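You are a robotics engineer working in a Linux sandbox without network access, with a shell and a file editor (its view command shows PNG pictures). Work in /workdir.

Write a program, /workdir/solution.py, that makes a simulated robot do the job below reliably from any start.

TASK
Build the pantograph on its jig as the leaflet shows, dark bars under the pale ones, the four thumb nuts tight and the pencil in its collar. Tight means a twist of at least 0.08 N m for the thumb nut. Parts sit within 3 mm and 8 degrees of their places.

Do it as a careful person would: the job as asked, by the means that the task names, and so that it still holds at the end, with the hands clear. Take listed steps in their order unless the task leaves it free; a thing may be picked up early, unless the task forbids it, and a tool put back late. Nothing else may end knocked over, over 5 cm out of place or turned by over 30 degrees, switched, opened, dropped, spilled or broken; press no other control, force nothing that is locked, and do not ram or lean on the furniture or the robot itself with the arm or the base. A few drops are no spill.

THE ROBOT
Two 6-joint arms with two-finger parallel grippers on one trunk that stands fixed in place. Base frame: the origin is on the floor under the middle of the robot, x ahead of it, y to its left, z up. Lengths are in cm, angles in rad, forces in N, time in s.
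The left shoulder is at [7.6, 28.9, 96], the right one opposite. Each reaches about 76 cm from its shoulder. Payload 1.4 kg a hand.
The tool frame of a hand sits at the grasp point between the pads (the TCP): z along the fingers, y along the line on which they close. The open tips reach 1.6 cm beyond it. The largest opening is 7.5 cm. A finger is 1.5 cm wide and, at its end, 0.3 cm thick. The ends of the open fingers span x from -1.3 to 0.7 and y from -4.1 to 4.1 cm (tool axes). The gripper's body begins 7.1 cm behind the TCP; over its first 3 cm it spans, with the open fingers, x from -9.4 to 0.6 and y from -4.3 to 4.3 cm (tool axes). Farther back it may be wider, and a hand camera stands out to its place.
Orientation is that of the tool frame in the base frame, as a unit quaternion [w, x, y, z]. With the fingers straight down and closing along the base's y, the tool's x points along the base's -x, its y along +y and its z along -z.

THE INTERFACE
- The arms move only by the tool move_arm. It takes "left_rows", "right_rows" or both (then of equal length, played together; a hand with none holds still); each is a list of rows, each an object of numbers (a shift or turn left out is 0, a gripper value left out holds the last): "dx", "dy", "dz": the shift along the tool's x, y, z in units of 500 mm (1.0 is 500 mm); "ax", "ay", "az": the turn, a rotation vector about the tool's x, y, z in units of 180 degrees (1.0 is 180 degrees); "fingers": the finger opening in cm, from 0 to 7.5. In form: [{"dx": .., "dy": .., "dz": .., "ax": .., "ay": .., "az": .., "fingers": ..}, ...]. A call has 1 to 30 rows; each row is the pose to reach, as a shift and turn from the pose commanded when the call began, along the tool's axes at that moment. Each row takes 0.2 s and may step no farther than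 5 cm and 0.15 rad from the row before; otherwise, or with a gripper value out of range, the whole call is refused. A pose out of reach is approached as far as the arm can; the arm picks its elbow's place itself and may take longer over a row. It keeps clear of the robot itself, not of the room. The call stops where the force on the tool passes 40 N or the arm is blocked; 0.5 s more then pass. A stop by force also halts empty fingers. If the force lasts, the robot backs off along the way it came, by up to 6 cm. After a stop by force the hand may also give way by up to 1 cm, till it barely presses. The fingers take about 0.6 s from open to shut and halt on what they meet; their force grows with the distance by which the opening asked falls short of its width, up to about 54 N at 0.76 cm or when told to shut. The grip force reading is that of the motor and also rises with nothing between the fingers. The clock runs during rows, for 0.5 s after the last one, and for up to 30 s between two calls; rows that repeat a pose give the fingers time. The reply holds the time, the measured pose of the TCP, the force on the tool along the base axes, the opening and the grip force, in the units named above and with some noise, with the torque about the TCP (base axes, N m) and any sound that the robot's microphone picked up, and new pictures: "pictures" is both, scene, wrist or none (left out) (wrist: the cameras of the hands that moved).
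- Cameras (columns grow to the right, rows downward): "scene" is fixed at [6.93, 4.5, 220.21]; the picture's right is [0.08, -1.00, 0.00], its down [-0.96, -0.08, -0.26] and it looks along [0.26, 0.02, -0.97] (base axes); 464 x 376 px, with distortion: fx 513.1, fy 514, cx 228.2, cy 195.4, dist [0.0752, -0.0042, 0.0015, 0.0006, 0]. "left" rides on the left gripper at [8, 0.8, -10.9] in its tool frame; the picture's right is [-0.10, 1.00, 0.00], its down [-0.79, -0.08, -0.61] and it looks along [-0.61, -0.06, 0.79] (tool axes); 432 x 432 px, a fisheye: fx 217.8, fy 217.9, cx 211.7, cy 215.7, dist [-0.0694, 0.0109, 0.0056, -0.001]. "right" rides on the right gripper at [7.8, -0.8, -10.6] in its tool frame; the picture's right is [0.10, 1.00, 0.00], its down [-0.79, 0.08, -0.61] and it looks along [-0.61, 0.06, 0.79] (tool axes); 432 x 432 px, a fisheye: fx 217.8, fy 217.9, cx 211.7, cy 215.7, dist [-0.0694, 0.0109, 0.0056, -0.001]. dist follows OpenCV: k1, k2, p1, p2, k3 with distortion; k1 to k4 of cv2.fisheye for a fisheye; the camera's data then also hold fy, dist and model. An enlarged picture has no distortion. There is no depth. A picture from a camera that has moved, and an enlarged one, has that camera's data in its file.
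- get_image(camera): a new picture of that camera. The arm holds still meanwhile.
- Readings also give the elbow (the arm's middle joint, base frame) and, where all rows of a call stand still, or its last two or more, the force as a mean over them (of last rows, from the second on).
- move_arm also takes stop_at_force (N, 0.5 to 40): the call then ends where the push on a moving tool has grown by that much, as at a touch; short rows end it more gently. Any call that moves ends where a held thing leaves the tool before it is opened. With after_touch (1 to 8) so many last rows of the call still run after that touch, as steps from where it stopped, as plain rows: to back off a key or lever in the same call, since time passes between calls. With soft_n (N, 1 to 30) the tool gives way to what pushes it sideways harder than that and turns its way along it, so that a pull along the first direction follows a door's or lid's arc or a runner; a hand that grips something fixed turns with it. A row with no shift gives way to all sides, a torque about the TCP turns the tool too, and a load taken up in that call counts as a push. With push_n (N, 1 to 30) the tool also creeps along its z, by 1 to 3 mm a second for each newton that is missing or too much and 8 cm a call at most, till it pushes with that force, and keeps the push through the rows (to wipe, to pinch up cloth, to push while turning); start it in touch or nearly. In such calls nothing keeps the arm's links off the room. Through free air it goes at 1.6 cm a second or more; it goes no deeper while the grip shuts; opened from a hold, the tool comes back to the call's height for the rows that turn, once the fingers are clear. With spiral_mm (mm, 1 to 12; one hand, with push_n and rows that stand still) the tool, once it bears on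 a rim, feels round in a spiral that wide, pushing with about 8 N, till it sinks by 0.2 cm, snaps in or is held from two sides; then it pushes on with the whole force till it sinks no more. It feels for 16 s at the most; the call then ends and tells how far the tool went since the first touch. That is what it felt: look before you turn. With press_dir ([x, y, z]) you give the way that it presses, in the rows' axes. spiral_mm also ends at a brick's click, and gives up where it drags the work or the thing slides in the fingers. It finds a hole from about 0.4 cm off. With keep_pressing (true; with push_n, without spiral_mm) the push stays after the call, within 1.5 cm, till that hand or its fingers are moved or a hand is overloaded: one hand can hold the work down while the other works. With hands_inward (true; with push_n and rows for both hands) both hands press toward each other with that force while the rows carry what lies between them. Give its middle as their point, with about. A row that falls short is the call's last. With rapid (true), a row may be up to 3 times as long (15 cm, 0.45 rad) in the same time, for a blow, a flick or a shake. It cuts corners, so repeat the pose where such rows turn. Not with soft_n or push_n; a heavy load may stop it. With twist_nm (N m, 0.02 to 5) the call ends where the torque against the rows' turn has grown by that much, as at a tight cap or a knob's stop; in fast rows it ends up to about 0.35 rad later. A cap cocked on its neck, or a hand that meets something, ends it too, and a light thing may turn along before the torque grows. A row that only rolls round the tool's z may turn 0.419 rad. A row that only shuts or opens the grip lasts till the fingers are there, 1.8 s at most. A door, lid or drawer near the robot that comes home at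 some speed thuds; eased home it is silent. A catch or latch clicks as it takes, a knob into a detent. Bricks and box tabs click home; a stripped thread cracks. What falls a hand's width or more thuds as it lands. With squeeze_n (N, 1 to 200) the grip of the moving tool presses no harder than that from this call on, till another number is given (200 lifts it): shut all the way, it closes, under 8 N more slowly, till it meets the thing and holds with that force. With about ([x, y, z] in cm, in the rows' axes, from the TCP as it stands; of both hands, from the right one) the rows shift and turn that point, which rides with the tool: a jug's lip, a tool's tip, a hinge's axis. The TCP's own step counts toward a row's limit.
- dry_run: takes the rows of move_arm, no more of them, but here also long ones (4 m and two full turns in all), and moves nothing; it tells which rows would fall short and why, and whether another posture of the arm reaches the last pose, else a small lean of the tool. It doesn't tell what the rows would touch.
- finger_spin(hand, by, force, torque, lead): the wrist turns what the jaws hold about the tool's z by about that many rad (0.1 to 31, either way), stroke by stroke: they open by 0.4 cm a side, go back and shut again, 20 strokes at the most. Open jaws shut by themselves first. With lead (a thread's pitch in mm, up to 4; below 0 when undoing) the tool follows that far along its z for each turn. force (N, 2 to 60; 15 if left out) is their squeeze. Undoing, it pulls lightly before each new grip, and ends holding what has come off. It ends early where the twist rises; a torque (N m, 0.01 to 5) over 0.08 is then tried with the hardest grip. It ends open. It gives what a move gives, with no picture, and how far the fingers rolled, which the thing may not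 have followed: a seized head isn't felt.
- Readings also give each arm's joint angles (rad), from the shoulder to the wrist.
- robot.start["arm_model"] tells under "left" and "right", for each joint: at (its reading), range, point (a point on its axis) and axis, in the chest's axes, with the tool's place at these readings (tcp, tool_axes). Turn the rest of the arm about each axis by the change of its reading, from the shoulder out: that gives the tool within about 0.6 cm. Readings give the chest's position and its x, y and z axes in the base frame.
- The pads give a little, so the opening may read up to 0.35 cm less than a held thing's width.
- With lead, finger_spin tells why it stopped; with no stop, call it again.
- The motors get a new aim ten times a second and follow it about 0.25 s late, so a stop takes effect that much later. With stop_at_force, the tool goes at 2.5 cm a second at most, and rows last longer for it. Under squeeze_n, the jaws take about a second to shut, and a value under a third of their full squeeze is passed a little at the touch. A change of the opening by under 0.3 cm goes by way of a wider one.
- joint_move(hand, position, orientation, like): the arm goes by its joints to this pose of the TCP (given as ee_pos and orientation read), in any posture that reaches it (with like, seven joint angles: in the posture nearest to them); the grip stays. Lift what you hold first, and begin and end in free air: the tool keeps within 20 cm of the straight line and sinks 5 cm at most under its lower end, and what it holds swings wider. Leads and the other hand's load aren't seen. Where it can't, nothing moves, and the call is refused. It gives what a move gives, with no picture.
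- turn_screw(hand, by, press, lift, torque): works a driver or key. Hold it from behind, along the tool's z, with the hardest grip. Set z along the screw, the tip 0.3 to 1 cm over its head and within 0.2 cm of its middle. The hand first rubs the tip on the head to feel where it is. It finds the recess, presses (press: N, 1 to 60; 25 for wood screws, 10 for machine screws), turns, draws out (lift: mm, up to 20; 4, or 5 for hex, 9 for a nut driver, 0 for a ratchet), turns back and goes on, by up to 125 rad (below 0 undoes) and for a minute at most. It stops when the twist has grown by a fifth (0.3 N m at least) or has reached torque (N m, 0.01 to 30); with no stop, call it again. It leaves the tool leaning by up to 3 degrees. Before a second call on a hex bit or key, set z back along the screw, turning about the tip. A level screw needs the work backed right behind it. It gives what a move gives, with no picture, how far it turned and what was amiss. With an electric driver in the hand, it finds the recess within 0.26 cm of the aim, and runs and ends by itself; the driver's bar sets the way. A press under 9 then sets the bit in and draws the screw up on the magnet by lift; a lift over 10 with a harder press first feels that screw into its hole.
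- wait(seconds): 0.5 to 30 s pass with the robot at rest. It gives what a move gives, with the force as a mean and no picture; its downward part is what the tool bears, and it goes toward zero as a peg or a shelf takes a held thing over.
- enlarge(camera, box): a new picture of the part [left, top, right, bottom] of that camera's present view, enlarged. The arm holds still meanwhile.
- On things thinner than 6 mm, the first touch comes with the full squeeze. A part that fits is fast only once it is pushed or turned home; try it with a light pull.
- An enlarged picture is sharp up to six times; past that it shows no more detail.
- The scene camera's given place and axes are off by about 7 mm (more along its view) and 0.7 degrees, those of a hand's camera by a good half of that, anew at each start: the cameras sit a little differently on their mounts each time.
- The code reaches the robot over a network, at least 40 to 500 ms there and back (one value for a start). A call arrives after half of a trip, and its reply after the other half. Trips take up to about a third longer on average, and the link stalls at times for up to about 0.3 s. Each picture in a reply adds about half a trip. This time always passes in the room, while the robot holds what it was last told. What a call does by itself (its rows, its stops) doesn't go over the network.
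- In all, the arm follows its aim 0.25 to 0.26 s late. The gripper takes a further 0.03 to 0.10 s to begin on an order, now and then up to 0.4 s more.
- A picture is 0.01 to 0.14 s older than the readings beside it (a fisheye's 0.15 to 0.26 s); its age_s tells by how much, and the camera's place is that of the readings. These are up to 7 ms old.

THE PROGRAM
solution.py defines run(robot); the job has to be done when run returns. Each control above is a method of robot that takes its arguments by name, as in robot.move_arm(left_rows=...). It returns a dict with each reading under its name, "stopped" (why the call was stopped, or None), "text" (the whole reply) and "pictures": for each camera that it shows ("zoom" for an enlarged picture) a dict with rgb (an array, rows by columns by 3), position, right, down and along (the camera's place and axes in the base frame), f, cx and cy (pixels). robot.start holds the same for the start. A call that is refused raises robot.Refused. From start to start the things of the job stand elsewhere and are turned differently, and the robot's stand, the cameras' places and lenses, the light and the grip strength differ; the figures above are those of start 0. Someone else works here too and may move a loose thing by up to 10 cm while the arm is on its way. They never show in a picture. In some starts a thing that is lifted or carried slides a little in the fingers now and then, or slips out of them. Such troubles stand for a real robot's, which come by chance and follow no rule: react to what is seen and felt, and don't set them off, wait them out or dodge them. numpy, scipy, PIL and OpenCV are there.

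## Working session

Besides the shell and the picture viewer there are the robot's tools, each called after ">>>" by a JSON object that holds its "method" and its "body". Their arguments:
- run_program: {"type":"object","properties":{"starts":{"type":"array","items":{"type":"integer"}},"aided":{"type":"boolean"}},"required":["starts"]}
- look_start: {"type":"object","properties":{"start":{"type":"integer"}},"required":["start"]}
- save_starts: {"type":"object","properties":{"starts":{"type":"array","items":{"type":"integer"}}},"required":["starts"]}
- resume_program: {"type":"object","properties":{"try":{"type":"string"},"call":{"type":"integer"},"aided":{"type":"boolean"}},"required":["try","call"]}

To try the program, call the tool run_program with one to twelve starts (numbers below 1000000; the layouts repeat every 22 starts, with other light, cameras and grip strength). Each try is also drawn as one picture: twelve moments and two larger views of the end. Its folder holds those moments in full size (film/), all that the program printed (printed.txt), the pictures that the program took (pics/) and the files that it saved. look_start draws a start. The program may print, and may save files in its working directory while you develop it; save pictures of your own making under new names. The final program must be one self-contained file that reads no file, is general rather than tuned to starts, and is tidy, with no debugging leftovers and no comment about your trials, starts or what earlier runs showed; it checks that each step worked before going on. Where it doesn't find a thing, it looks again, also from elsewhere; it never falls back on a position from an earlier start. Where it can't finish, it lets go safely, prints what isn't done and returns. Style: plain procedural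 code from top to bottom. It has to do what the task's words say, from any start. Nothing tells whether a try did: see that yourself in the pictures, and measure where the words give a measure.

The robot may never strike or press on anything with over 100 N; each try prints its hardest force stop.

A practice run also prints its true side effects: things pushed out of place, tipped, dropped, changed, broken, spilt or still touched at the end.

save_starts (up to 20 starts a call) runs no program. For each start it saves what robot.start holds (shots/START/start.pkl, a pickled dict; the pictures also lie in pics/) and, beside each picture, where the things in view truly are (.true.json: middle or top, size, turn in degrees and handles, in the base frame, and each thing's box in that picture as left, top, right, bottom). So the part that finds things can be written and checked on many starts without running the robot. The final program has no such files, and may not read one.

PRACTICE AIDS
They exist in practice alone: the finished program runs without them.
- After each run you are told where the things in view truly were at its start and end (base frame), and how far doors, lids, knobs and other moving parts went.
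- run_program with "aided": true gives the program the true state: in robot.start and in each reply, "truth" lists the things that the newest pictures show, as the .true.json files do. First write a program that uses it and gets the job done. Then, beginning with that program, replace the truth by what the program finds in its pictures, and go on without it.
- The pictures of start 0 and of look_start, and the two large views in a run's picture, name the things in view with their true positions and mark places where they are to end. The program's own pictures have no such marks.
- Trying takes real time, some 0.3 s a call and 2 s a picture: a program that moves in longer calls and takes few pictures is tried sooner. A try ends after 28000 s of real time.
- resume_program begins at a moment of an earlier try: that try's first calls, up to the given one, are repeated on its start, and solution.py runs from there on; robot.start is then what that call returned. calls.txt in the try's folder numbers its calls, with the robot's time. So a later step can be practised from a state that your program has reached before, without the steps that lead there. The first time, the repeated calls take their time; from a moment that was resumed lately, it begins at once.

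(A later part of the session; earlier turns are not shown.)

```bash
cd /workdir && wc -l src/*.py && cat mk.sh && cat src/00_head.py src/10_geometry.py src/20_shapes.py
```

```text
   43 src/00_head.py
  152 src/10_geometry.py
  165 src/20_shapes.py
  133 src/30_fit.py
  206 src/40_belief.py
  161 src/45_move.py
  111 src/50_look.py
  190 src/55_find.py
  199 src/60_plan.py
  322 src/70_work.py
   88 src/90_run.py
 1770 total
#!/bin/bash
# mk.sh [extra files]: dev build
cd /workdir; cat src/*.py "$@" dev_tail.py > solution.py; python3 -c "import solution"
"""Builds the pantograph on its jig."""
import functools
import itertools
import time

import cv2
import numpy as np
from numpy.linalg import inv, norm
from scipy.linalg import block_diag
from scipy.spatial import ConvexHull
from scipy.spatial.transform import Rotation

TABLE = 74.0                      # height of the table top
PITCH = 11.2                      # from hole to hole in a bar
BOARD, SOCKET_FLOOR = 2.0, 1.2    # heights on the jig, above the table
BLOCK, STUD = 2.4, 4.55           # heights on a post
BAR = 0.6                         # thickness of a bar
NUT = 1.4                         # height of a nut
NUT_LOOSE, NUT_TIGHT = 5.4, 4.8   # its underside above the table, before and after it is screwed down
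THREAD = 0.1                      # its way in one turn
PENCIL = 8.5                      # length of the pencil
POINTS = {name: np.array([7.8 * i, 8.037 * j + 0.5]) for name, (i, j) in dict(
    anchor=(-2, -1), left=(-1, 0), apex=(0, 1), right=(1, 0), ring=(2, -1), base=(0, -1)).items()}
SOCKETS = ("apex", "left", "right", "base")
BARS = {"long dark bar": ("anchor", "left", "apex"), "short dark bar": ("base", "right"),
        "short pale bar": ("left", "base"), "long pale bar": ("apex", "right", "ring")}
STEPS = ([("post", (point,)) for point in SOCKETS] + list(BARS.items())
         + [("nut", (point,)) for point in SOCKETS] + [("pencil", ("ring",))])
WIDTHS = {"post": 1.6, "nut": 2.2, "pencil": 0.75, **dict.fromkeys(BARS, 2.0)}

# Colours, as logarithms of their ratios to the table's.
WOOD, DARK_WOOD = np.log([1.06, 0.93, 0.73]), np.log([0.60, 0.44, 0.40])
BLACK, STEEL = np.log([0.25, 0.24, 0.25]), np.log([0.72, 0.70, 0.68])
BRASS, RED = np.log([0.80, 0.62, 0.24]), np.log([0.90, 0.32, 0.25])


class Mishap(Exception):
    """A step didn't work as it should."""


def expect(condition, trouble):
    if not condition:
        raise Mishap(trouble)


# ---------------------------------------------------------------- geometry

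def pose(turn=None, place=(0, 0, 0)):
    T = np.eye(4)
    if turn is not None:
        T[:3, :3] = turn
    T[:3, 3] = place
    return T


def rotation(vector):
    return cv2.Rodrigues(np.array(vector, float))[0]


def rotation_vector(turn):
    return Rotation.from_matrix(turn).as_rotvec()


def upright(place, yaw=0.0):
    return pose(rotation([0, 0, yaw]), place)


def shift(x, y, z):
    return pose(None, (x, y, z))


def twist(v):
    """The pose of a shift v[:3] and a turn v[3:]."""
    return pose(rotation(v[3:6]), v[:3])


def untwist(T):
    return np.r_[T[:3, 3], rotation_vector(T[:3, :3])]


def difference(to, of):
    """Shift and turn, along the base axes, that lead from one pose to another."""
    return np.r_[to[:3, 3] - of[:3, 3], rotation_vector(to[:3, :3] @ of[:3, :3].T)]


def displaced(T, v):
    return pose(rotation(v[3:]) @ T[:3, :3], T[:3, 3] + v[:3])


def apply(T, points):
    return np.asarray(points, float) @ T[:3, :3].T + T[:3, 3]


def adjoint(T):
    """Takes a small twist in the frame T to the frame that T is given in."""
    A = np.zeros((6, 6))
    A[:3, :3] = A[3:, 3:] = T[:3, :3]
    A[:3, 3:] = np.cross(T[:3, 3], T[:3, :3].T).T
    return A


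def unit(v):
    v = np.asarray(v, float)
    return v / (norm(v, axis=-1, keepdims=True) + 1e-12)


def yaw_of(T):
    return np.arctan2(T[1, 0], T[0, 0])


def lean(T):
    """The angle between a tool's fingers and straight down."""
    return np.arccos(np.clip(-T[2, 2], -1, 1))


def wrapped(angle, period=2 * np.pi):
    return (angle + period / 2) % period - period / 2


def spread(x, y, z, about_x, about_y, about_z):
    """A pose covariance from deviations in cm and degrees."""
    return np.diag(np.r_[x, y, z, np.radians([about_x, about_y, about_z])] ** 2)


def along_axes(T, doubt):
    """A pose covariance along the axes of the pose T."""
    turn = block_diag(T[:3, :3], T[:3, :3])
    return turn.T @ doubt @ turn


# ---------------------------------------------------------------- cameras

def given_camera(pic):
    axes = np.array([pic["right"], pic["down"], pic["along"]], float).T
    return pose(Rotation.from_matrix(axes).as_matrix(), pic["position"])


def lens_scale(k, s):
    return 1 + s * (k[0] + s * (k[1] + s * (k[2] + s * k[3])))


def radial_lens(k, a, b):
    s = np.minimum(a * a + b * b, 4)
    scale = lens_scale([k[0], k[1], k[4], 0], s)
    return (a * scale + 2 * k[2] * a * b + k[3] * (s + 2 * a * a),
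            b * scale + k[2] * (s + 2 * b * b) + 2 * k[3] * a * b)


def lens_middle(pic):
    """cx and cy count from the picture's corner, and a fisheye's picture lies a trifle off its enlargements."""
    return np.array([pic["cx"], pic["cy"]]) - ([0.7, 0.6] if pic.get("model") == "fisheye" else 0.5)


def project(pic, points):
    """Pixels of points given in the camera's frame."""
    x, y, z = np.moveaxis(np.asarray(points, float), -1, 0)
    if pic.get("model") == "fisheye":
        r = np.hypot(x, y) + 1e-12
        angle = np.minimum(np.arctan2(r, z), 1.7)
        scale = angle * lens_scale(pic["dist"], angle * angle) / r
        a, b = x * scale, y * scale
    else:
        a, b = x / np.maximum(z, 1e-2), y / np.maximum(z, 1e-2)
        if "dist" in pic:
            a, b = radial_lens(pic["dist"], a, b)
    return np.stack([pic["f"] * a, pic.get("fy", pic["f"]) * b], -1) + lens_middle(pic)


def rays(pic, pixels):
    """Unit directions, in the camera's frame, of pixels."""
    a, b = np.moveaxis((pixels - lens_middle(pic)) / [pic["f"], pic.get("fy", pic["f"])], -1, 0)
    if pic.get("model") == "fisheye":
        angle = r = np.hypot(a, b) + 1e-12
        for _ in range(8):
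            angle = r / lens_scale(pic["dist"], angle * angle)
        return np.stack([a / r * np.sin(angle), b / r * np.sin(angle), np.cos(angle)], -1)
    x, y = a, b
    for _ in range(6 if "dist" in pic else 0):
        u, v = radial_lens(pic["dist"], x, y)
        x, y = x + a - u, y + b - v
    return unit(np.stack([x, y, np.ones_like(x)], -1))


def in_picture(pic, pixels, margin=3):
    rows, columns = pic["rgb"].shape[:2]
    u, v = pixels[..., 0], pixels[..., 1]
    inside = (u > margin) & (v > margin) & (u < columns - 1 - margin) & (v < rows - 1 - margin)
    if pic.get("model") == "fisheye":
        inside &= np.hypot(u - pic["cx"], v - pic["cy"]) < 1.02 * pic["f"] - margin
    return inside


def sample(image, pixels):
    pixels = np.asarray(pixels, np.float32)
    return cv2.remap(image, pixels[..., 0], pixels[..., 1], cv2.INTER_CUBIC, borderMode=cv2.BORDER_REPLICATE)


# ---------------------------------------------------------------- shapes
# A shape is a list of convex solids and a table of points along its edges. A row of the table holds
# the point, the edge's direction, the normals and colours of the faces left and right of it, the
# length that the point stands for, the width of a printed line (else 0) and how true the edge is.

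CREASE = -1.0    # the width of an edge whose sides differ by the light alone, in no known way


def shaded(colour, normal):
    return colour + (normal[2] - 1) * np.array([0.30, 0.34, 0.40])


def edge_points(a, b, normals, colours, step, width=0.0, slack=0.015):
    a, b = np.array(a, float), np.array(b, float)
    count = max(1, int(round(norm(b - a) / step)))
    points = a + (b - a) * (np.arange(count)[:, None] + 0.5) / count
    rest = np.r_[unit(b - a), normals[0], normals[1], colours[0], colours[1], norm(b - a) / count, width, slack]
    return np.c_[points, np.tile(rest, (count, 1))]


def solid(corners, colour, step=0.15, slack=0.015, matt=True, where=None):
    """The convex hull of some corners; where(points) picks the edge points that are to be used."""
    corners = np.array(corners, float)
    hull = ConvexHull(corners)
    normals = hull.equations[:, :3]
    table = []
    for face, (triangle, neighbours) in enumerate(zip(hull.simplices, hull.neighbors)):
        for k, other in enumerate(neighbours):
            if other > face and normals[face] @ normals[other] < 0.9999:
                a, b = corners[triangle[k - 2]], corners[triangle[k - 1]]
                if (b - a) @ np.cross(normals[face], normals[other]) < 0:
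                    a, b = b, a
                pair = normals[[face, other]]
                table.append(edge_points(a, b, pair, [shaded(colour, n) if matt else colour for n in pair],
                                         step, slack=slack))
    table = np.vstack(table)
    middle = corners.mean(0)
    body = dict(planes=np.unique(hull.equations.round(5), axis=0), colour=colour, middle=middle,
                radius=norm(corners - middle, axis=1).max(), corners=corners)
    return [body], table if where is None else table[where(table[:, :3])]


def mark(line, inner, outer, step=0.15, width=0.0, normal=(0, 0, 1), slack=0.01):
    """A line on a surface, with one colour to its left (or, with a width, on it) and one beside."""
    return [], np.vstack([edge_points(a, b, (normal, normal), (inner, outer), step, width, slack)
                          for a, b in zip(line[:-1], line[1:])])


def shape(*pieces):
    return dict(solids=[s for solids, _ in pieces for s in solids], edges=np.vstack([e for _, e in pieces]))


def circle(radius, z, middle=(0, 0), count=24):
    angles = np.linspace(0, 2 * np.pi, count + 1)
    radius /= np.cos(np.pi / count)
    return np.c_[middle[0] + radius * np.cos(angles), middle[1] + radius * np.sin(angles), np.full(count + 1, z)]


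def turned(profile, middle=(0, 0), count=24):
    return np.vstack([circle(radius, z, middle, count)[:-1] for radius, z in profile])


def box(xs, ys, zs):
    return list(itertools.product(xs, ys, zs))


def jig_shape():
    anchor, ring = POINTS["anchor"], POINTS["ring"]
    pieces = [solid(box((-18.48, 18.48), (-11.47, 11.47), (0.15, BOARD - 0.02)), WOOD, 0.5, 0.05,
                    where=lambda p: p[:, 2] > 1.9),
              solid(turned([(1.6, BOARD), (1.6, 2.35), (0.9, 2.58)], anchor), STEEL, 0.4, 0.05, False),
              solid(turned([(0.9, 2.5), (0.9, 3.6)], anchor), STEEL, 0.4, 0.05, False),
              solid(turned([(0.28, 3.6), (0.28, 4.72), (0.18, 4.9)], anchor, 16), STEEL, 0.2, 0.03, False),
              solid(turned([(1.2, BOARD), (1.2, 4.18)], ring), WOOD, 0.3, 0.03),
              mark(circle(0.63, 4.18, ring), WOOD - 0.8, WOOD, slack=0.02)]
    pieces[0][0][0]["hollows"] = 0.6
    for names in BARS.values():
        a, b = POINTS[names[0]], POINTS[names[-1]]
        end = apply(upright((0, 0, 0), np.arctan2(*(a - b)[::-1]) - np.pi / 2), circle(1.393, 0))[:13]
        outline = np.r_[[*a, BOARD] + end, [*b, BOARD] - end, [*a, BOARD] + end[:1]]
        pieces.append(mark(outline, WOOD - 0.6, WOOD, 0.4, 0.035))
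    for name in SOCKETS:
        for k in range(4):
            T = upright([*POINTS[name], BOARD], k * np.pi / 2)
            chamfer = T[:3, :3] @ unit([-1, 0, 0.75])
            pieces.append(mark(apply(T, [[0.85, -0.7, -0.2], [0.85, 0.7, -0.2]]), WOOD - 0.45, WOOD, 0.2,
                               normal=chamfer, slack=0.04))
            pieces.append(mark(apply(T, [[1, -0.8, 0], [1, 0.8, 0]]), WOOD - 0.45, WOOD, 0.2,
                               normal=-chamfer, slack=0.015))
    return shape(*pieces)


def post_shape(sheen=0.0):
    """From as low as a hand's camera sees what the hand holds, the block's top has a sheen."""
    return shape(solid(box((-0.785, 0.785), (-0.785, 0.785), (0.015, BLOCK - 0.015)), BLACK + sheen, matt=sheen > 0),
                 solid(turned([(0.3, BLOCK), (0.3, 3.5), (0.275, 4.38), (0.18, STUD)], count=16), STEEL,
                       0.1, 0.02, False))


def nut_shape():
    return shape(solid(turned([(1.0, 0.5), (1.09, 0.6), (1.09, 1.29), (1.0, NUT)], count=36), BRASS, 0.2, 0.035, False),
                 solid(turned([(0.7, 0), (0.7, 0.5)]), BRASS, 0.2, 0.03, False),
                 mark(circle(1.0, NUT, count=36), BRASS - 0.2, BRASS, width=CREASE),
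                 mark(circle(0.33, NUT), BRASS - 0.2, BRASS, width=CREASE, slack=0.005),
                 *[mark(circle(radius, 0), BRASS - 0.4, BRASS, width=CREASE, normal=(0, 0, -1)) for radius in (0.33, 0.7)])


def bar_shape(name):
    holes = (np.arange(len(BARS[name])) - (len(BARS[name]) - 1) / 2) * PITCH
    colour, ink = (DARK_WOOD, WOOD) if "dark" in name else (WOOD, WOOD - 0.45)
    ends = [turned([(0.99, 0.01), (0.99, BAR - 0.01)], (x, 0)) for x in (holes[0] - 0.25, holes[-1] + 0.25)]
    pieces = [solid(np.vstack(ends), colour, 0.3, 0.025)]
    for x, point in zip(holes, BARS[name]):
        if point == "ring":
            pieces += [solid(turned([(0.8, BAR), (0.8, 1.97)], (x, 0)), BRASS, matt=False),
                       mark(circle(0.41, 2.0, (x, 0), 16), BRASS - 0.4, BRASS, width=CREASE)]
        else:
            pieces += [mark(circle(0.6, BAR, (x, 0)), BRASS - 0.4, BRASS, width=CREASE),
                       mark(circle(0.35, BAR, (x, 0), 16), BRASS - 0.4, BRASS, width=CREASE, slack=0.02)]
    for k in range(6 * (len(holes) - 1)):
        if k % 6:
            x = holes[0] + k * PITCH / 6
            pieces.append(mark([[x, -0.45, BAR], [x, 0.45, BAR]], ink, colour, width=0.07))
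    return shape(*pieces)


@functools.cache
def hand_shape(opening):
    """The fingers and the gripper's body, in the tool frame."""
    pieces = [solid(box((-9, 0.6), (-4.8, 4.8), (-9, -6.3)), BLACK, where=lambda p: p[:, 2] > 0),
              solid(box((-7.5, -1), (-3, 3), (-19, -9)), BLACK, where=lambda p: p[:, 2] > 0)]
    # Sections of a finger: z, front, back, inner face, outer face at the front and at the back.
    cuts = [(1.6, 0.5, -0.74, 0.01, 0.24, 0.24), (1.52, 0.6, -0.8, 0.015, 0.275, 0.24),
            (-1.22, 0.6, -3.28, 0.135, 0.77, 0.5), (-4.0, 0.6, -5.8, 0.258, 1.94, 0.7),
            (-6.3, 0.6, -9.4, 0.26, 2.6, 1.0)]
    for side in (-1, 1):
        for part in (cuts[:3], cuts[2:4], cuts[3:]):
            corners = [(x, side * (y + opening / 2), z) for z, front, back, inner, thick, thin in part
                       for x, y in ((front, inner), (front, thick), (back, inner), (back, thin))]
            pieces.append(solid(corners, BLACK, 0.1, matt=False,
                                where=lambda p: (p[:, 2] > -3.9) & (p[:, 0] > -4)))
    return shape(*pieces)


def pencil_shape(foot):
    return shape(solid(turned([(0.375, foot + 1.2), (0.375, foot + PENCIL)], count=16), RED, matt=False),
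                 solid(turned([(0.03, foot), (0.37, foot + 1.2)], count=16), WOOD, slack=0.05))


def block_shape(*contents):
    return shape(solid(turned([(2.19, 0), (2.19, 3.98)], count=36), WOOD, 0.3, 0.03),
                 *[(form["solids"], form["edges"]) for form in contents])


SHAPES = {"jig": jig_shape(), "post": post_shape(), "held post": post_shape(0.3), "nut": nut_shape(),
          "pencil": pencil_shape(0), "block": block_shape(), "pencil in block": block_shape(pencil_shape(0.5)),
          **{name: bar_shape(name) for name in BARS}}

# The poses in which a part rests on a level surface: upright, on its side (along x) and upside down.
RESTS = {"post": [pose(), twist([-1.3, 0, 0.785, 0, np.pi / 2, 0])],
         "nut": [pose(), twist([-0.95, 0, 1.1, 0, np.pi / 2, 0]), twist([0, 0, NUT, 0, np.pi, 0])],
         "pencil": [twist([-5.5, 0, 0.375, 0, np.pi / 2, 0])],
         **{kind: [pose()] for kind in ("jig", "pencil in block", *BARS)}}
```

```bash
cd /workdir && cat src/30_fit.py src/40_belief.py
```

```text
# ---------------------------------------------------------------- fitting shapes to pictures

HUES = np.array([[1 / 3, 1 / 3, 1 / 3], [1.3, 0, -1.3], [-1, 2, -1]]).T    # lightness, warmth, greenness


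def cast(points, bodies):
    """For points in the camera's frame: whether a body hides them, and the colour behind them."""
    distance, direction = norm(points, axis=1), unit(points)
    hidden, behind = np.zeros(len(points), bool), np.zeros((len(points), 3))
    nearest = np.full(len(points), np.inf)
    for index, (form, T) in enumerate(bodies):
        eye, along = -T[:3, 3] @ T[:3, :3], direction @ T[:3, :3]
        for body in form["solids"]:
            to_middle = body["middle"] - eye
            near = np.flatnonzero(to_middle @ to_middle - (along @ to_middle) ** 2 < body["radius"] ** 2)
            if not len(near):
                continue
            slope = along[near] @ body["planes"][:, :3].T + 1e-12
            reach = -(body["planes"] @ np.r_[eye, 1]) / slope
            enter = np.where(slope < 0, reach, 0).max(1)
            leave = np.where(slope > 0, reach, np.inf).min(1)
            hidden[near] |= np.minimum(leave, distance[near]) - enter > 0.08 + body.get("hollows", 0) * (index == 0)
            first = (leave - enter > 0.05) & (leave > distance[near] + 0.05) & (enter < nearest[near])
            nearest[near[first]], behind[near[first]] = enter[first], body["colour"]
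    return hidden, behind


def visible_edges(pics, frame, group, others):
    """Points (in the frame), directions, contrasts, sizes and the ground's side of the edges that should show."""
    rows = []
    for form, T in group:
        edges = form["edges"]
        view = inv(frame @ T)[:3, 3] - edges[:, :3]
        facing = np.c_[(view * edges[:, 6:9]).sum(1), (view * edges[:, 9:12]).sum(1)] > 0
        points = apply(T, edges[:, :3])
        keep = facing.any(1) & ~(facing.all(1) & (edges[:, 12] == edges[:, 15]))
        keep &= np.any([in_picture(pic, project(pic, apply(frame, points))) for pic in pics], 0)
        rows.append(np.c_[points, edges[:, 3:6] @ T[:3, :3].T, edges[:, 12:], facing][keep])
    rows = np.vstack(rows)
    hidden, behind = cast(apply(frame, rows[:, :3]), [(form, frame @ T) for form, T in group] + others)
    left = np.where(rows[:, 15:16] > 0, rows[:, 6:9], behind)
    right = np.where(rows[:, 16:17] > 0, rows[:, 9:12], behind)
    contrast = (right - left) @ HUES
    ground = rows[:, 15] - rows[:, 16]
    return np.c_[rows[:, :6], contrast, rows[:, 12:15], ground][~hidden & (norm(contrast, axis=1) > 0.15)]


def smooth_colours(pic):
    if "smooth" not in pic:
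        pic["smooth"] = cv2.GaussianBlur(pic["rgb"].astype(np.float32), (0, 0), 0.6)
    return pic["smooth"]


def edge_matches(pic, frame, edges, root):
    """Looks across each edge for the three best steps in colour. root spans the doubt about the frame."""
    edges = edges[in_picture(pic, project(pic, apply(frame, edges[:, :3])))]
    if not len(edges):
        return np.zeros((0, 14))
    points, contrast, (length, width, slack, ground) = edges[:, :3], edges[:, 6:9], edges[:, 9:].T
    pixels = project(pic, apply(frame, points))
    run = (project(pic, apply(frame, points + 1e-3 * edges[:, 3:6])) - pixels) / 1e-3
    along = unit(run)
    across = along[:, ::-1] * [-1, 1]
    lever = np.stack([((project(pic, apply(frame, points + 1e-3 * axis)) - pixels) * across).sum(1) / 1e-3
                      for axis in np.eye(3)], 1)
    jacobian = np.c_[lever, np.cross(points, lever)]
    scale = norm(lever, axis=1)
    reach = np.clip(2.5 * np.percentile(norm(jacobian @ root, axis=1), 80), 3, 70)
    step = np.maximum(0.5 if reach < 25 else 1.0, width * scale / 4)
    count = int(reach / step.min()) + 5
    offsets = np.arange(-count, count + 1) * step[:, None]
    line = pixels[:, None] + offsets[..., None] * across[:, None]
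    span = np.clip(length * norm(run, axis=1) / 3, 0.5, 2)[:, None, None] * along[:, None]
    profile = np.mean([sample(smooth_colours(pic), line + k * span) for k in (-1, 0, 1)], 0)
    hues, light = np.log(np.maximum(profile, 0) + 10) @ HUES, profile.sum(2)
    is_line = (width > 0)[:, None]
    change = np.where(is_line[..., None], (hues[:, 8:] + hues[:, :-8]) / 2 - hues[:, 4:-4], hues[:, 8:] - hues[:, :-8])
    sharp = np.where(is_line, (light[:, 7:-1] + light[:, 1:-7] - 2 * light[:, 4:-4]) * np.sign(contrast[:, :1]),
                     norm(profile[:, 6:-2] - profile[:, 2:-6], axis=2))
    shadow = np.clip((contrast[:, :1] - change[..., 0]) * ground[:, None], 0, 0.6) * ground[:, None]
    wanted = contrast[:, None] - shadow[..., None] * [1, -0.3, 0]
    agree = np.where((width == CREASE)[:, None], norm(change, axis=2), np.maximum((change * unit(wanted)).sum(2), 0))
    lopsided = np.where(is_line, 0.5 * norm(hues[:, 8:] - hues[:, :-8], axis=2), 0)
    expected = np.maximum(norm(wanted, axis=2), np.minimum(norm(contrast, axis=1), 0.4)[:, None])
    expected *= np.where(is_line, np.clip(width * scale / 2.5, 0.1, 1)[:, None], 1)
    score = np.minimum(agree / (0.6 * expected), 1) ** 2
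    score *= np.minimum(1.15 * agree / (np.hypot(norm(change, axis=2), 2 * lopsided) + 1e-6), 1) ** 2
    before, at, after = sharp[:, :-2], sharp[:, 1:-1], sharp[:, 2:]
    score = score[:, 1:-1] * ((at >= before) & (at > after))
    exact = offsets[:, 5:-5] + step[:, None] * np.clip(0.5 * (after - before) / (2 * at - before - after + 1e-6), -1, 1)
    best = np.argsort(-score * np.exp(-0.5 * (exact / (reach + 1)) ** 2), axis=1)[:, :3]
    weight = np.minimum(length * norm(run, axis=1), 5) / 5 * np.minimum(norm(contrast, axis=1) / 0.4, 1)
    weight *= np.where(width > 0, np.minimum(width * scale / 0.35, 1), 1)
    return np.c_[jacobian, np.take_along_axis(exact, best, 1), np.take_along_axis(score, best, 1), weight,
                 np.hypot(0.35, slack * scale)]


def settle(matches, root, start, tries, search):
    """The most likely change (in units of root) from the expected pose, its doubt and the share of edges met."""
    J = matches[:, :6] @ root
    offsets, scores = matches[:, 6:9] + (J @ start)[:, None], matches[:, 9:12]
    weight, noise = matches[:, 12], matches[:, 13]
    x = start + search * np.random.default_rng(0).normal(size=(tries, 6)) * (np.arange(tries) > 0)[:, None]
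    for width in np.r_[0.5 * search * 0.7 ** np.arange(12 if search else 0), 0, 0, 0]:
        sigma = np.hypot(noise, width * norm(J, axis=1))
        likely = scores * np.exp(-0.5 * ((offsets - (x @ J.T)[..., None]) / (1.6 * sigma[:, None])) ** 2)
        share = likely / (likely.sum(2, keepdims=True) + 0.15) * (0.3 * weight / sigma ** 2)[:, None]
        information = np.eye(6) + (J.T * share.sum(2)[:, None]) @ J
        x = np.linalg.solve(information, ((share * offsets).sum(2) @ J)[..., None])[..., 0]
    met = likely.max(2) @ weight
    k = np.argmax(met - 0.5 * (x * x).sum(1))
    return x[k], inv(information[k]), met[k] / weight.sum()


def fit(pics, frame, group, others, doubt):
    """Fits the pose, in the camera's frame, of a rigid group of shapes to pictures from one place.

    group holds shapes with their poses in the frame, others those of further bodies in the camera's;
    doubt is the covariance of the frame along its own axes. Gives pose, doubt and share of edges met.
    """
    root = np.linalg.cholesky(doubt + 1e-12 * np.eye(6))
    x, left, met = np.zeros(6), np.eye(6), 0.0
    for search, tries in ((1.0, 24), (0.25, 2), (0.0, 1), (0.0, 1)):
        now = frame @ twist(root @ x)
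        edges = visible_edges(pics, now, group, others)
        window = root * search if search else 1.5 * root @ np.linalg.cholesky(left)
        matches = np.vstack([edge_matches(pic, now, edges, window) for pic in pics])
        if matches[:, 12].sum() < 2:
            return frame, doubt, 0.0
        x, left, met = settle(matches, root, x, tries, search)
    return frame @ twist(root @ x), root @ left @ root.T, met


# ---------------------------------------------------------------- the arms' kinematics

HANDS = ("left", "right")
SHOULDER, UPPER_ARM, FOREARM, WRIST, TOOL = 2.0, 26.4, (-6.0, 24.5), 7.4, (4.4, 0, 16.63)
LINKS = np.array([(0, 0, 0), (SHOULDER, 0, 0), (0, 0, UPPER_ARM), (FOREARM[0], 0, FOREARM[1]), (0, 0, WRIST), (0, 0, 0)])
AXES = np.eye(3)[[2, 1, 1, 1, 0, 2]]
STRAIGHT = np.array([0, 0, 0, 0, np.pi / 2, 0])
LIMITS = np.array([(-2.5, -1.45, 0.55, -1.45, 0.15, -1.87), (2.5, 2.0, 2.85, 1.45, 3.0, 1.87)])


def chain(q):
    """The tool's pose in the arm's base, the twist of each joint and the weight's torque on it."""
    T, twists, places = pose(), [], []
    for link, axis, angle in zip(LINKS, AXES, q - STRAIGHT):
        T = T @ pose(rotation(axis * angle), link)
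        twists.append(T[:3, :3] @ axis)
        places.append(T[:3, 3])
    axes, places, T = np.array(twists), np.array(places), T @ shift(*TOOL)
    radii = np.r_[places[:5], apply(T, [[-4.4, 0, -11]])] @ [np.cos(q[0]), np.sin(q[0]), 0]
    weights = np.array([0, 0, 0.10, 0.045, 0.08, 0.08])
    torques = [(radii[k:] - radii[k]) @ weights[k:] for k in (1, 2, 3)]
    return T, np.c_[np.cross(places, axes), axes].T, np.r_[0, torques, 0, 0]


def unchain(T):
    """The joint angles for a pose of the tool in the arm's base; out of reach the elbow is straight."""
    wrist = apply(T, -np.array(TOOL))
    waist = np.arctan2(wrist[1], wrist[0])
    R = rotation([0, 0, -waist]) @ T[:3, :3]
    pitch = np.arctan2(R[0, 2], R[2, 2]) % (2 * np.pi)
    out, up = np.hypot(*wrist[:2]) - WRIST * np.sin(pitch) - SHOULDER, wrist[2] - WRIST * np.cos(pitch)
    forearm = np.hypot(*FOREARM)
    bend = np.arccos(np.clip((out ** 2 + up ** 2 - UPPER_ARM ** 2 - forearm ** 2) / (2 * UPPER_ARM * forearm), -1, 1))
    shoulder = np.arctan2(out, up) - np.arctan2(forearm * np.sin(bend), UPPER_ARM + forearm * np.cos(bend))
    elbow = bend - np.arctan2(*FOREARM)
    return STRAIGHT + [waist, shoulder, elbow, pitch - shoulder - elbow, -np.arcsin(R[1, 2]), np.arctan2(R[1, 0], R[1, 1])]


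def leeway(q):
    """How far the joints are from their limits; below zero a pose is out of reach."""
    return min((q - LIMITS[0]).min(), (LIMITS[1] - q).min())


# ---------------------------------------------------------------- what is believed about the cell
# Things form a tree: each has a pose in the frame of what carries it. One Kalman filter holds the
# doubt about all these poses and about the errors in the arms' joints.

things, arms, cell = {}, {}, {}


def new_unknowns(doubt):
    known = len(cell["doubt"])
    cell["doubt"] = block_diag(cell["doubt"], doubt)
    return slice(known, known + len(doubt))


def put(name, kind, carrier, T, doubt):
    """Sets a thing's pose anew, forgetting what was known of it."""
    if name not in cell["unknowns"]:
        cell["unknowns"][name] = new_unknowns(doubt)
    at = cell["unknowns"][name]
    cell["doubt"][at] = cell["doubt"][:, at] = 0
    cell["doubt"][at, at] = doubt
    things[name] = dict(kind=kind, carrier=carrier, pose=T, at=at)


def loosen(name, doubt):
    """Allows for a thing having moved a little."""
    at = things[name]["at"]
    cell["doubt"][at, at] += doubt


def forget(name):
    """Drops a part from the belief, noting where to begin the search for it."""
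    cell["last seen"] = where(name)[:2, 3]
    cell["mounted"] = {step: part for step, part in cell["mounted"].items() if part != name}
    cell["tight"].discard(name)
    if name == "pencil" and "block" in things and norm(where(name, "block")[:2, 3]) < 1:
        del things["block"]
    del things[name]


def error_terms(q, side):
    """How offset, slack, play and sag add up to the error of each joint."""
    return np.hstack([np.eye(6), np.eye(6), np.diag(side), np.diag(chain(q)[2])])


def locate(name):
    """A thing's pose in the base frame, and its twist for a change of each unknown."""
    if name is None:
        return pose(), np.zeros((6, len(cell["doubt"])))
    T, G = locate(things[name]["carrier"])
    if name in arms:
        arm = arms[name]
        terms = error_terms(arm["joints"], arm["side"])
        tool, twists, _ = chain(arm["joints"] + terms @ arm["errors"])
        G[:, arm["at"]] = adjoint(T) @ twists @ terms
        T = T @ tool
    T = T @ things[name]["pose"]
    G[:, things[name]["at"]] = adjoint(T)
    return T, G


def where(name, of=None):
    return inv(locate(of)[0]) @ locate(name)[0]


def relation(name, of):
    """A thing's pose in another's frame, and its twist, along its own axes, for each unknown."""
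    (T, G), (U, V) = locate(name), locate(of)
    return inv(U) @ T, adjoint(inv(T)) @ (G - V)


def hand_over(name, carrier, doubt, T=None):
    """Lets something else carry a thing from now on; T is its new pose in the base frame, if it has moved."""
    relative, H = relation(name, carrier)
    at, change = things[name]["at"], np.eye(len(cell["doubt"]))
    change[at] = H
    cell["doubt"] = change @ cell["doubt"] @ change.T
    cell["doubt"][at, at] += doubt
    things[name].update(carrier=carrier, pose=relative if T is None else inv(where(carrier)) @ T)


def learn(H, before, change, after):
    """Takes in that a relation, with the doubt before, has been found changed, with the doubt after."""
    gain = cell["doubt"] @ H.T @ inv(before)
    step = gain @ change
    doubt = cell["doubt"] - gain @ (before - after) @ gain.T
    cell["doubt"] = (doubt + doubt.T) / 2
    for thing in things.values():
        thing["pose"] = thing["pose"] @ twist(step[thing["at"]])
    for arm in arms.values():
        arm["errors"] = arm["errors"] + step[arm["at"]]


def tell(name, of, T, doubt):
    """Takes in that a thing has about the pose T in another's frame."""
    frame, H = relation(name, of)
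    before = H @ cell["doubt"] @ H.T + 1e-9 * np.eye(6)
    after = inv(inv(before) + inv(doubt))
    learn(H, before, after @ inv(doubt) @ untwist(inv(frame) @ T), after)


def tool_at(hand, q, side):
    """Where the tool truly is at these readings of the joints."""
    return where(hand + " base") @ chain(q + error_terms(q, side) @ arms[hand]["errors"])[0] @ things[hand]["pose"]


def joints_for(hand, T, side=np.zeros(6)):
    """What the joints will read when the tool truly has this pose."""
    q = unchain(inv(things[hand + " base"]["pose"]) @ T @ inv(things[hand]["pose"]))
    return q - error_terms(q, side) @ arms[hand]["errors"]


def read_pose(reply, hand):
    w, x, y, z = reply[hand + "_orientation"]
    return pose(Rotation.from_quat([x, y, z, w]).as_matrix(), reply[hand + "_ee_pos"])


def read_joints(reply, hand, base):
    """The joints' readings, refined by the finer reading of the tool's pose."""
    mirror = [-1, 1, 1, 1, -1, -1] if hand == "left" else 1
    q = STRAIGHT + (np.delete(reply[hand + "_joint angles"], 2) - STRAIGHT) * mirror
    T, twists, _ = chain(q)
    weights = np.array([0.08, 0.08, 0.08, 0.8, 0.8, 0.8])
    J = weights[:, None] * (adjoint(shift(*-T[:3, 3])) @ twists)
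    return q + np.linalg.solve(J.T @ J + np.eye(6), J.T @ (weights * difference(inv(base) @ read_pose(reply, hand), T)))


def take_readings(reply):
    for hand, arm in arms.items():
        if hand + "_ee_pos" not in reply:
            continue
        q = read_joints(reply, hand, arm["base"])
        way = np.maximum(abs(q - arm["joints"]) - 0.001, 0)
        arm.update(joints=q, opening=reply[hand + "_grip_width"], readings=reply,
                   side=np.tanh((arm["aim"] + SAG - q) / (0.12 * FRICTION)) if way.any() or arm["driven"] else arm["side"],
                   driven=False)
        kept, slack = np.exp(-way / 0.15), np.arange(6, 12) + arm["at"].start
        arm["errors"][6:12] *= kept
        cell["doubt"][slack] *= kept[:, None]
        cell["doubt"][:, slack] *= kept
        cell["doubt"][slack, slack] += (1 - kept ** 2) * np.radians(0.15) ** 2


def begin(robot):
    """Sets up the belief from the first readings."""
    for store in (things, arms, cell):
        store.clear()
    cell.update(robot=robot, doubt=np.zeros((0, 0)), unknowns={}, pictures={}, mounted={}, tight=set(), used={},
                table=np.zeros((2, *CELLS)))
    start = robot.start
    for hand in HANDS:
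        base = shift(*start["arm_model"][hand]["point"][0][:2], round(start["chest position"][2], 1))
        q = read_joints(start, hand, base)
        deviations = np.radians(np.r_[1.4, 1.0, 1.0, 2.5, 2.7, 2.5, np.repeat([0.15, 0.05, 0.15], 6)])
        arms[hand] = dict(base=base, joints=q, aim=q, side=np.zeros(6), driven=False, adrift=True, holds=None,
                          friction=np.ones((2, 6)), at=new_unknowns(np.diag(deviations ** 2)),
                          errors=np.r_[np.zeros(12), -PLAY, np.zeros(6)])
        put(hand + " base", None, None, base, spread(0.7, 0.7, 0.4, 0.3, 0.3, 0.1))
        put(hand, "hand", hand + " base", pose(), spread(0.2, 0.2, 0.3, 0.3, 0.3, 0.1))
        put(hand + " camera", None, hand, inv(read_pose(start, hand)) @ given_camera(start["pictures"][hand]),
            spread(0.35, 0.35, 0.5, 0.35, 0.35, 0.35))
    take_readings(start)
```

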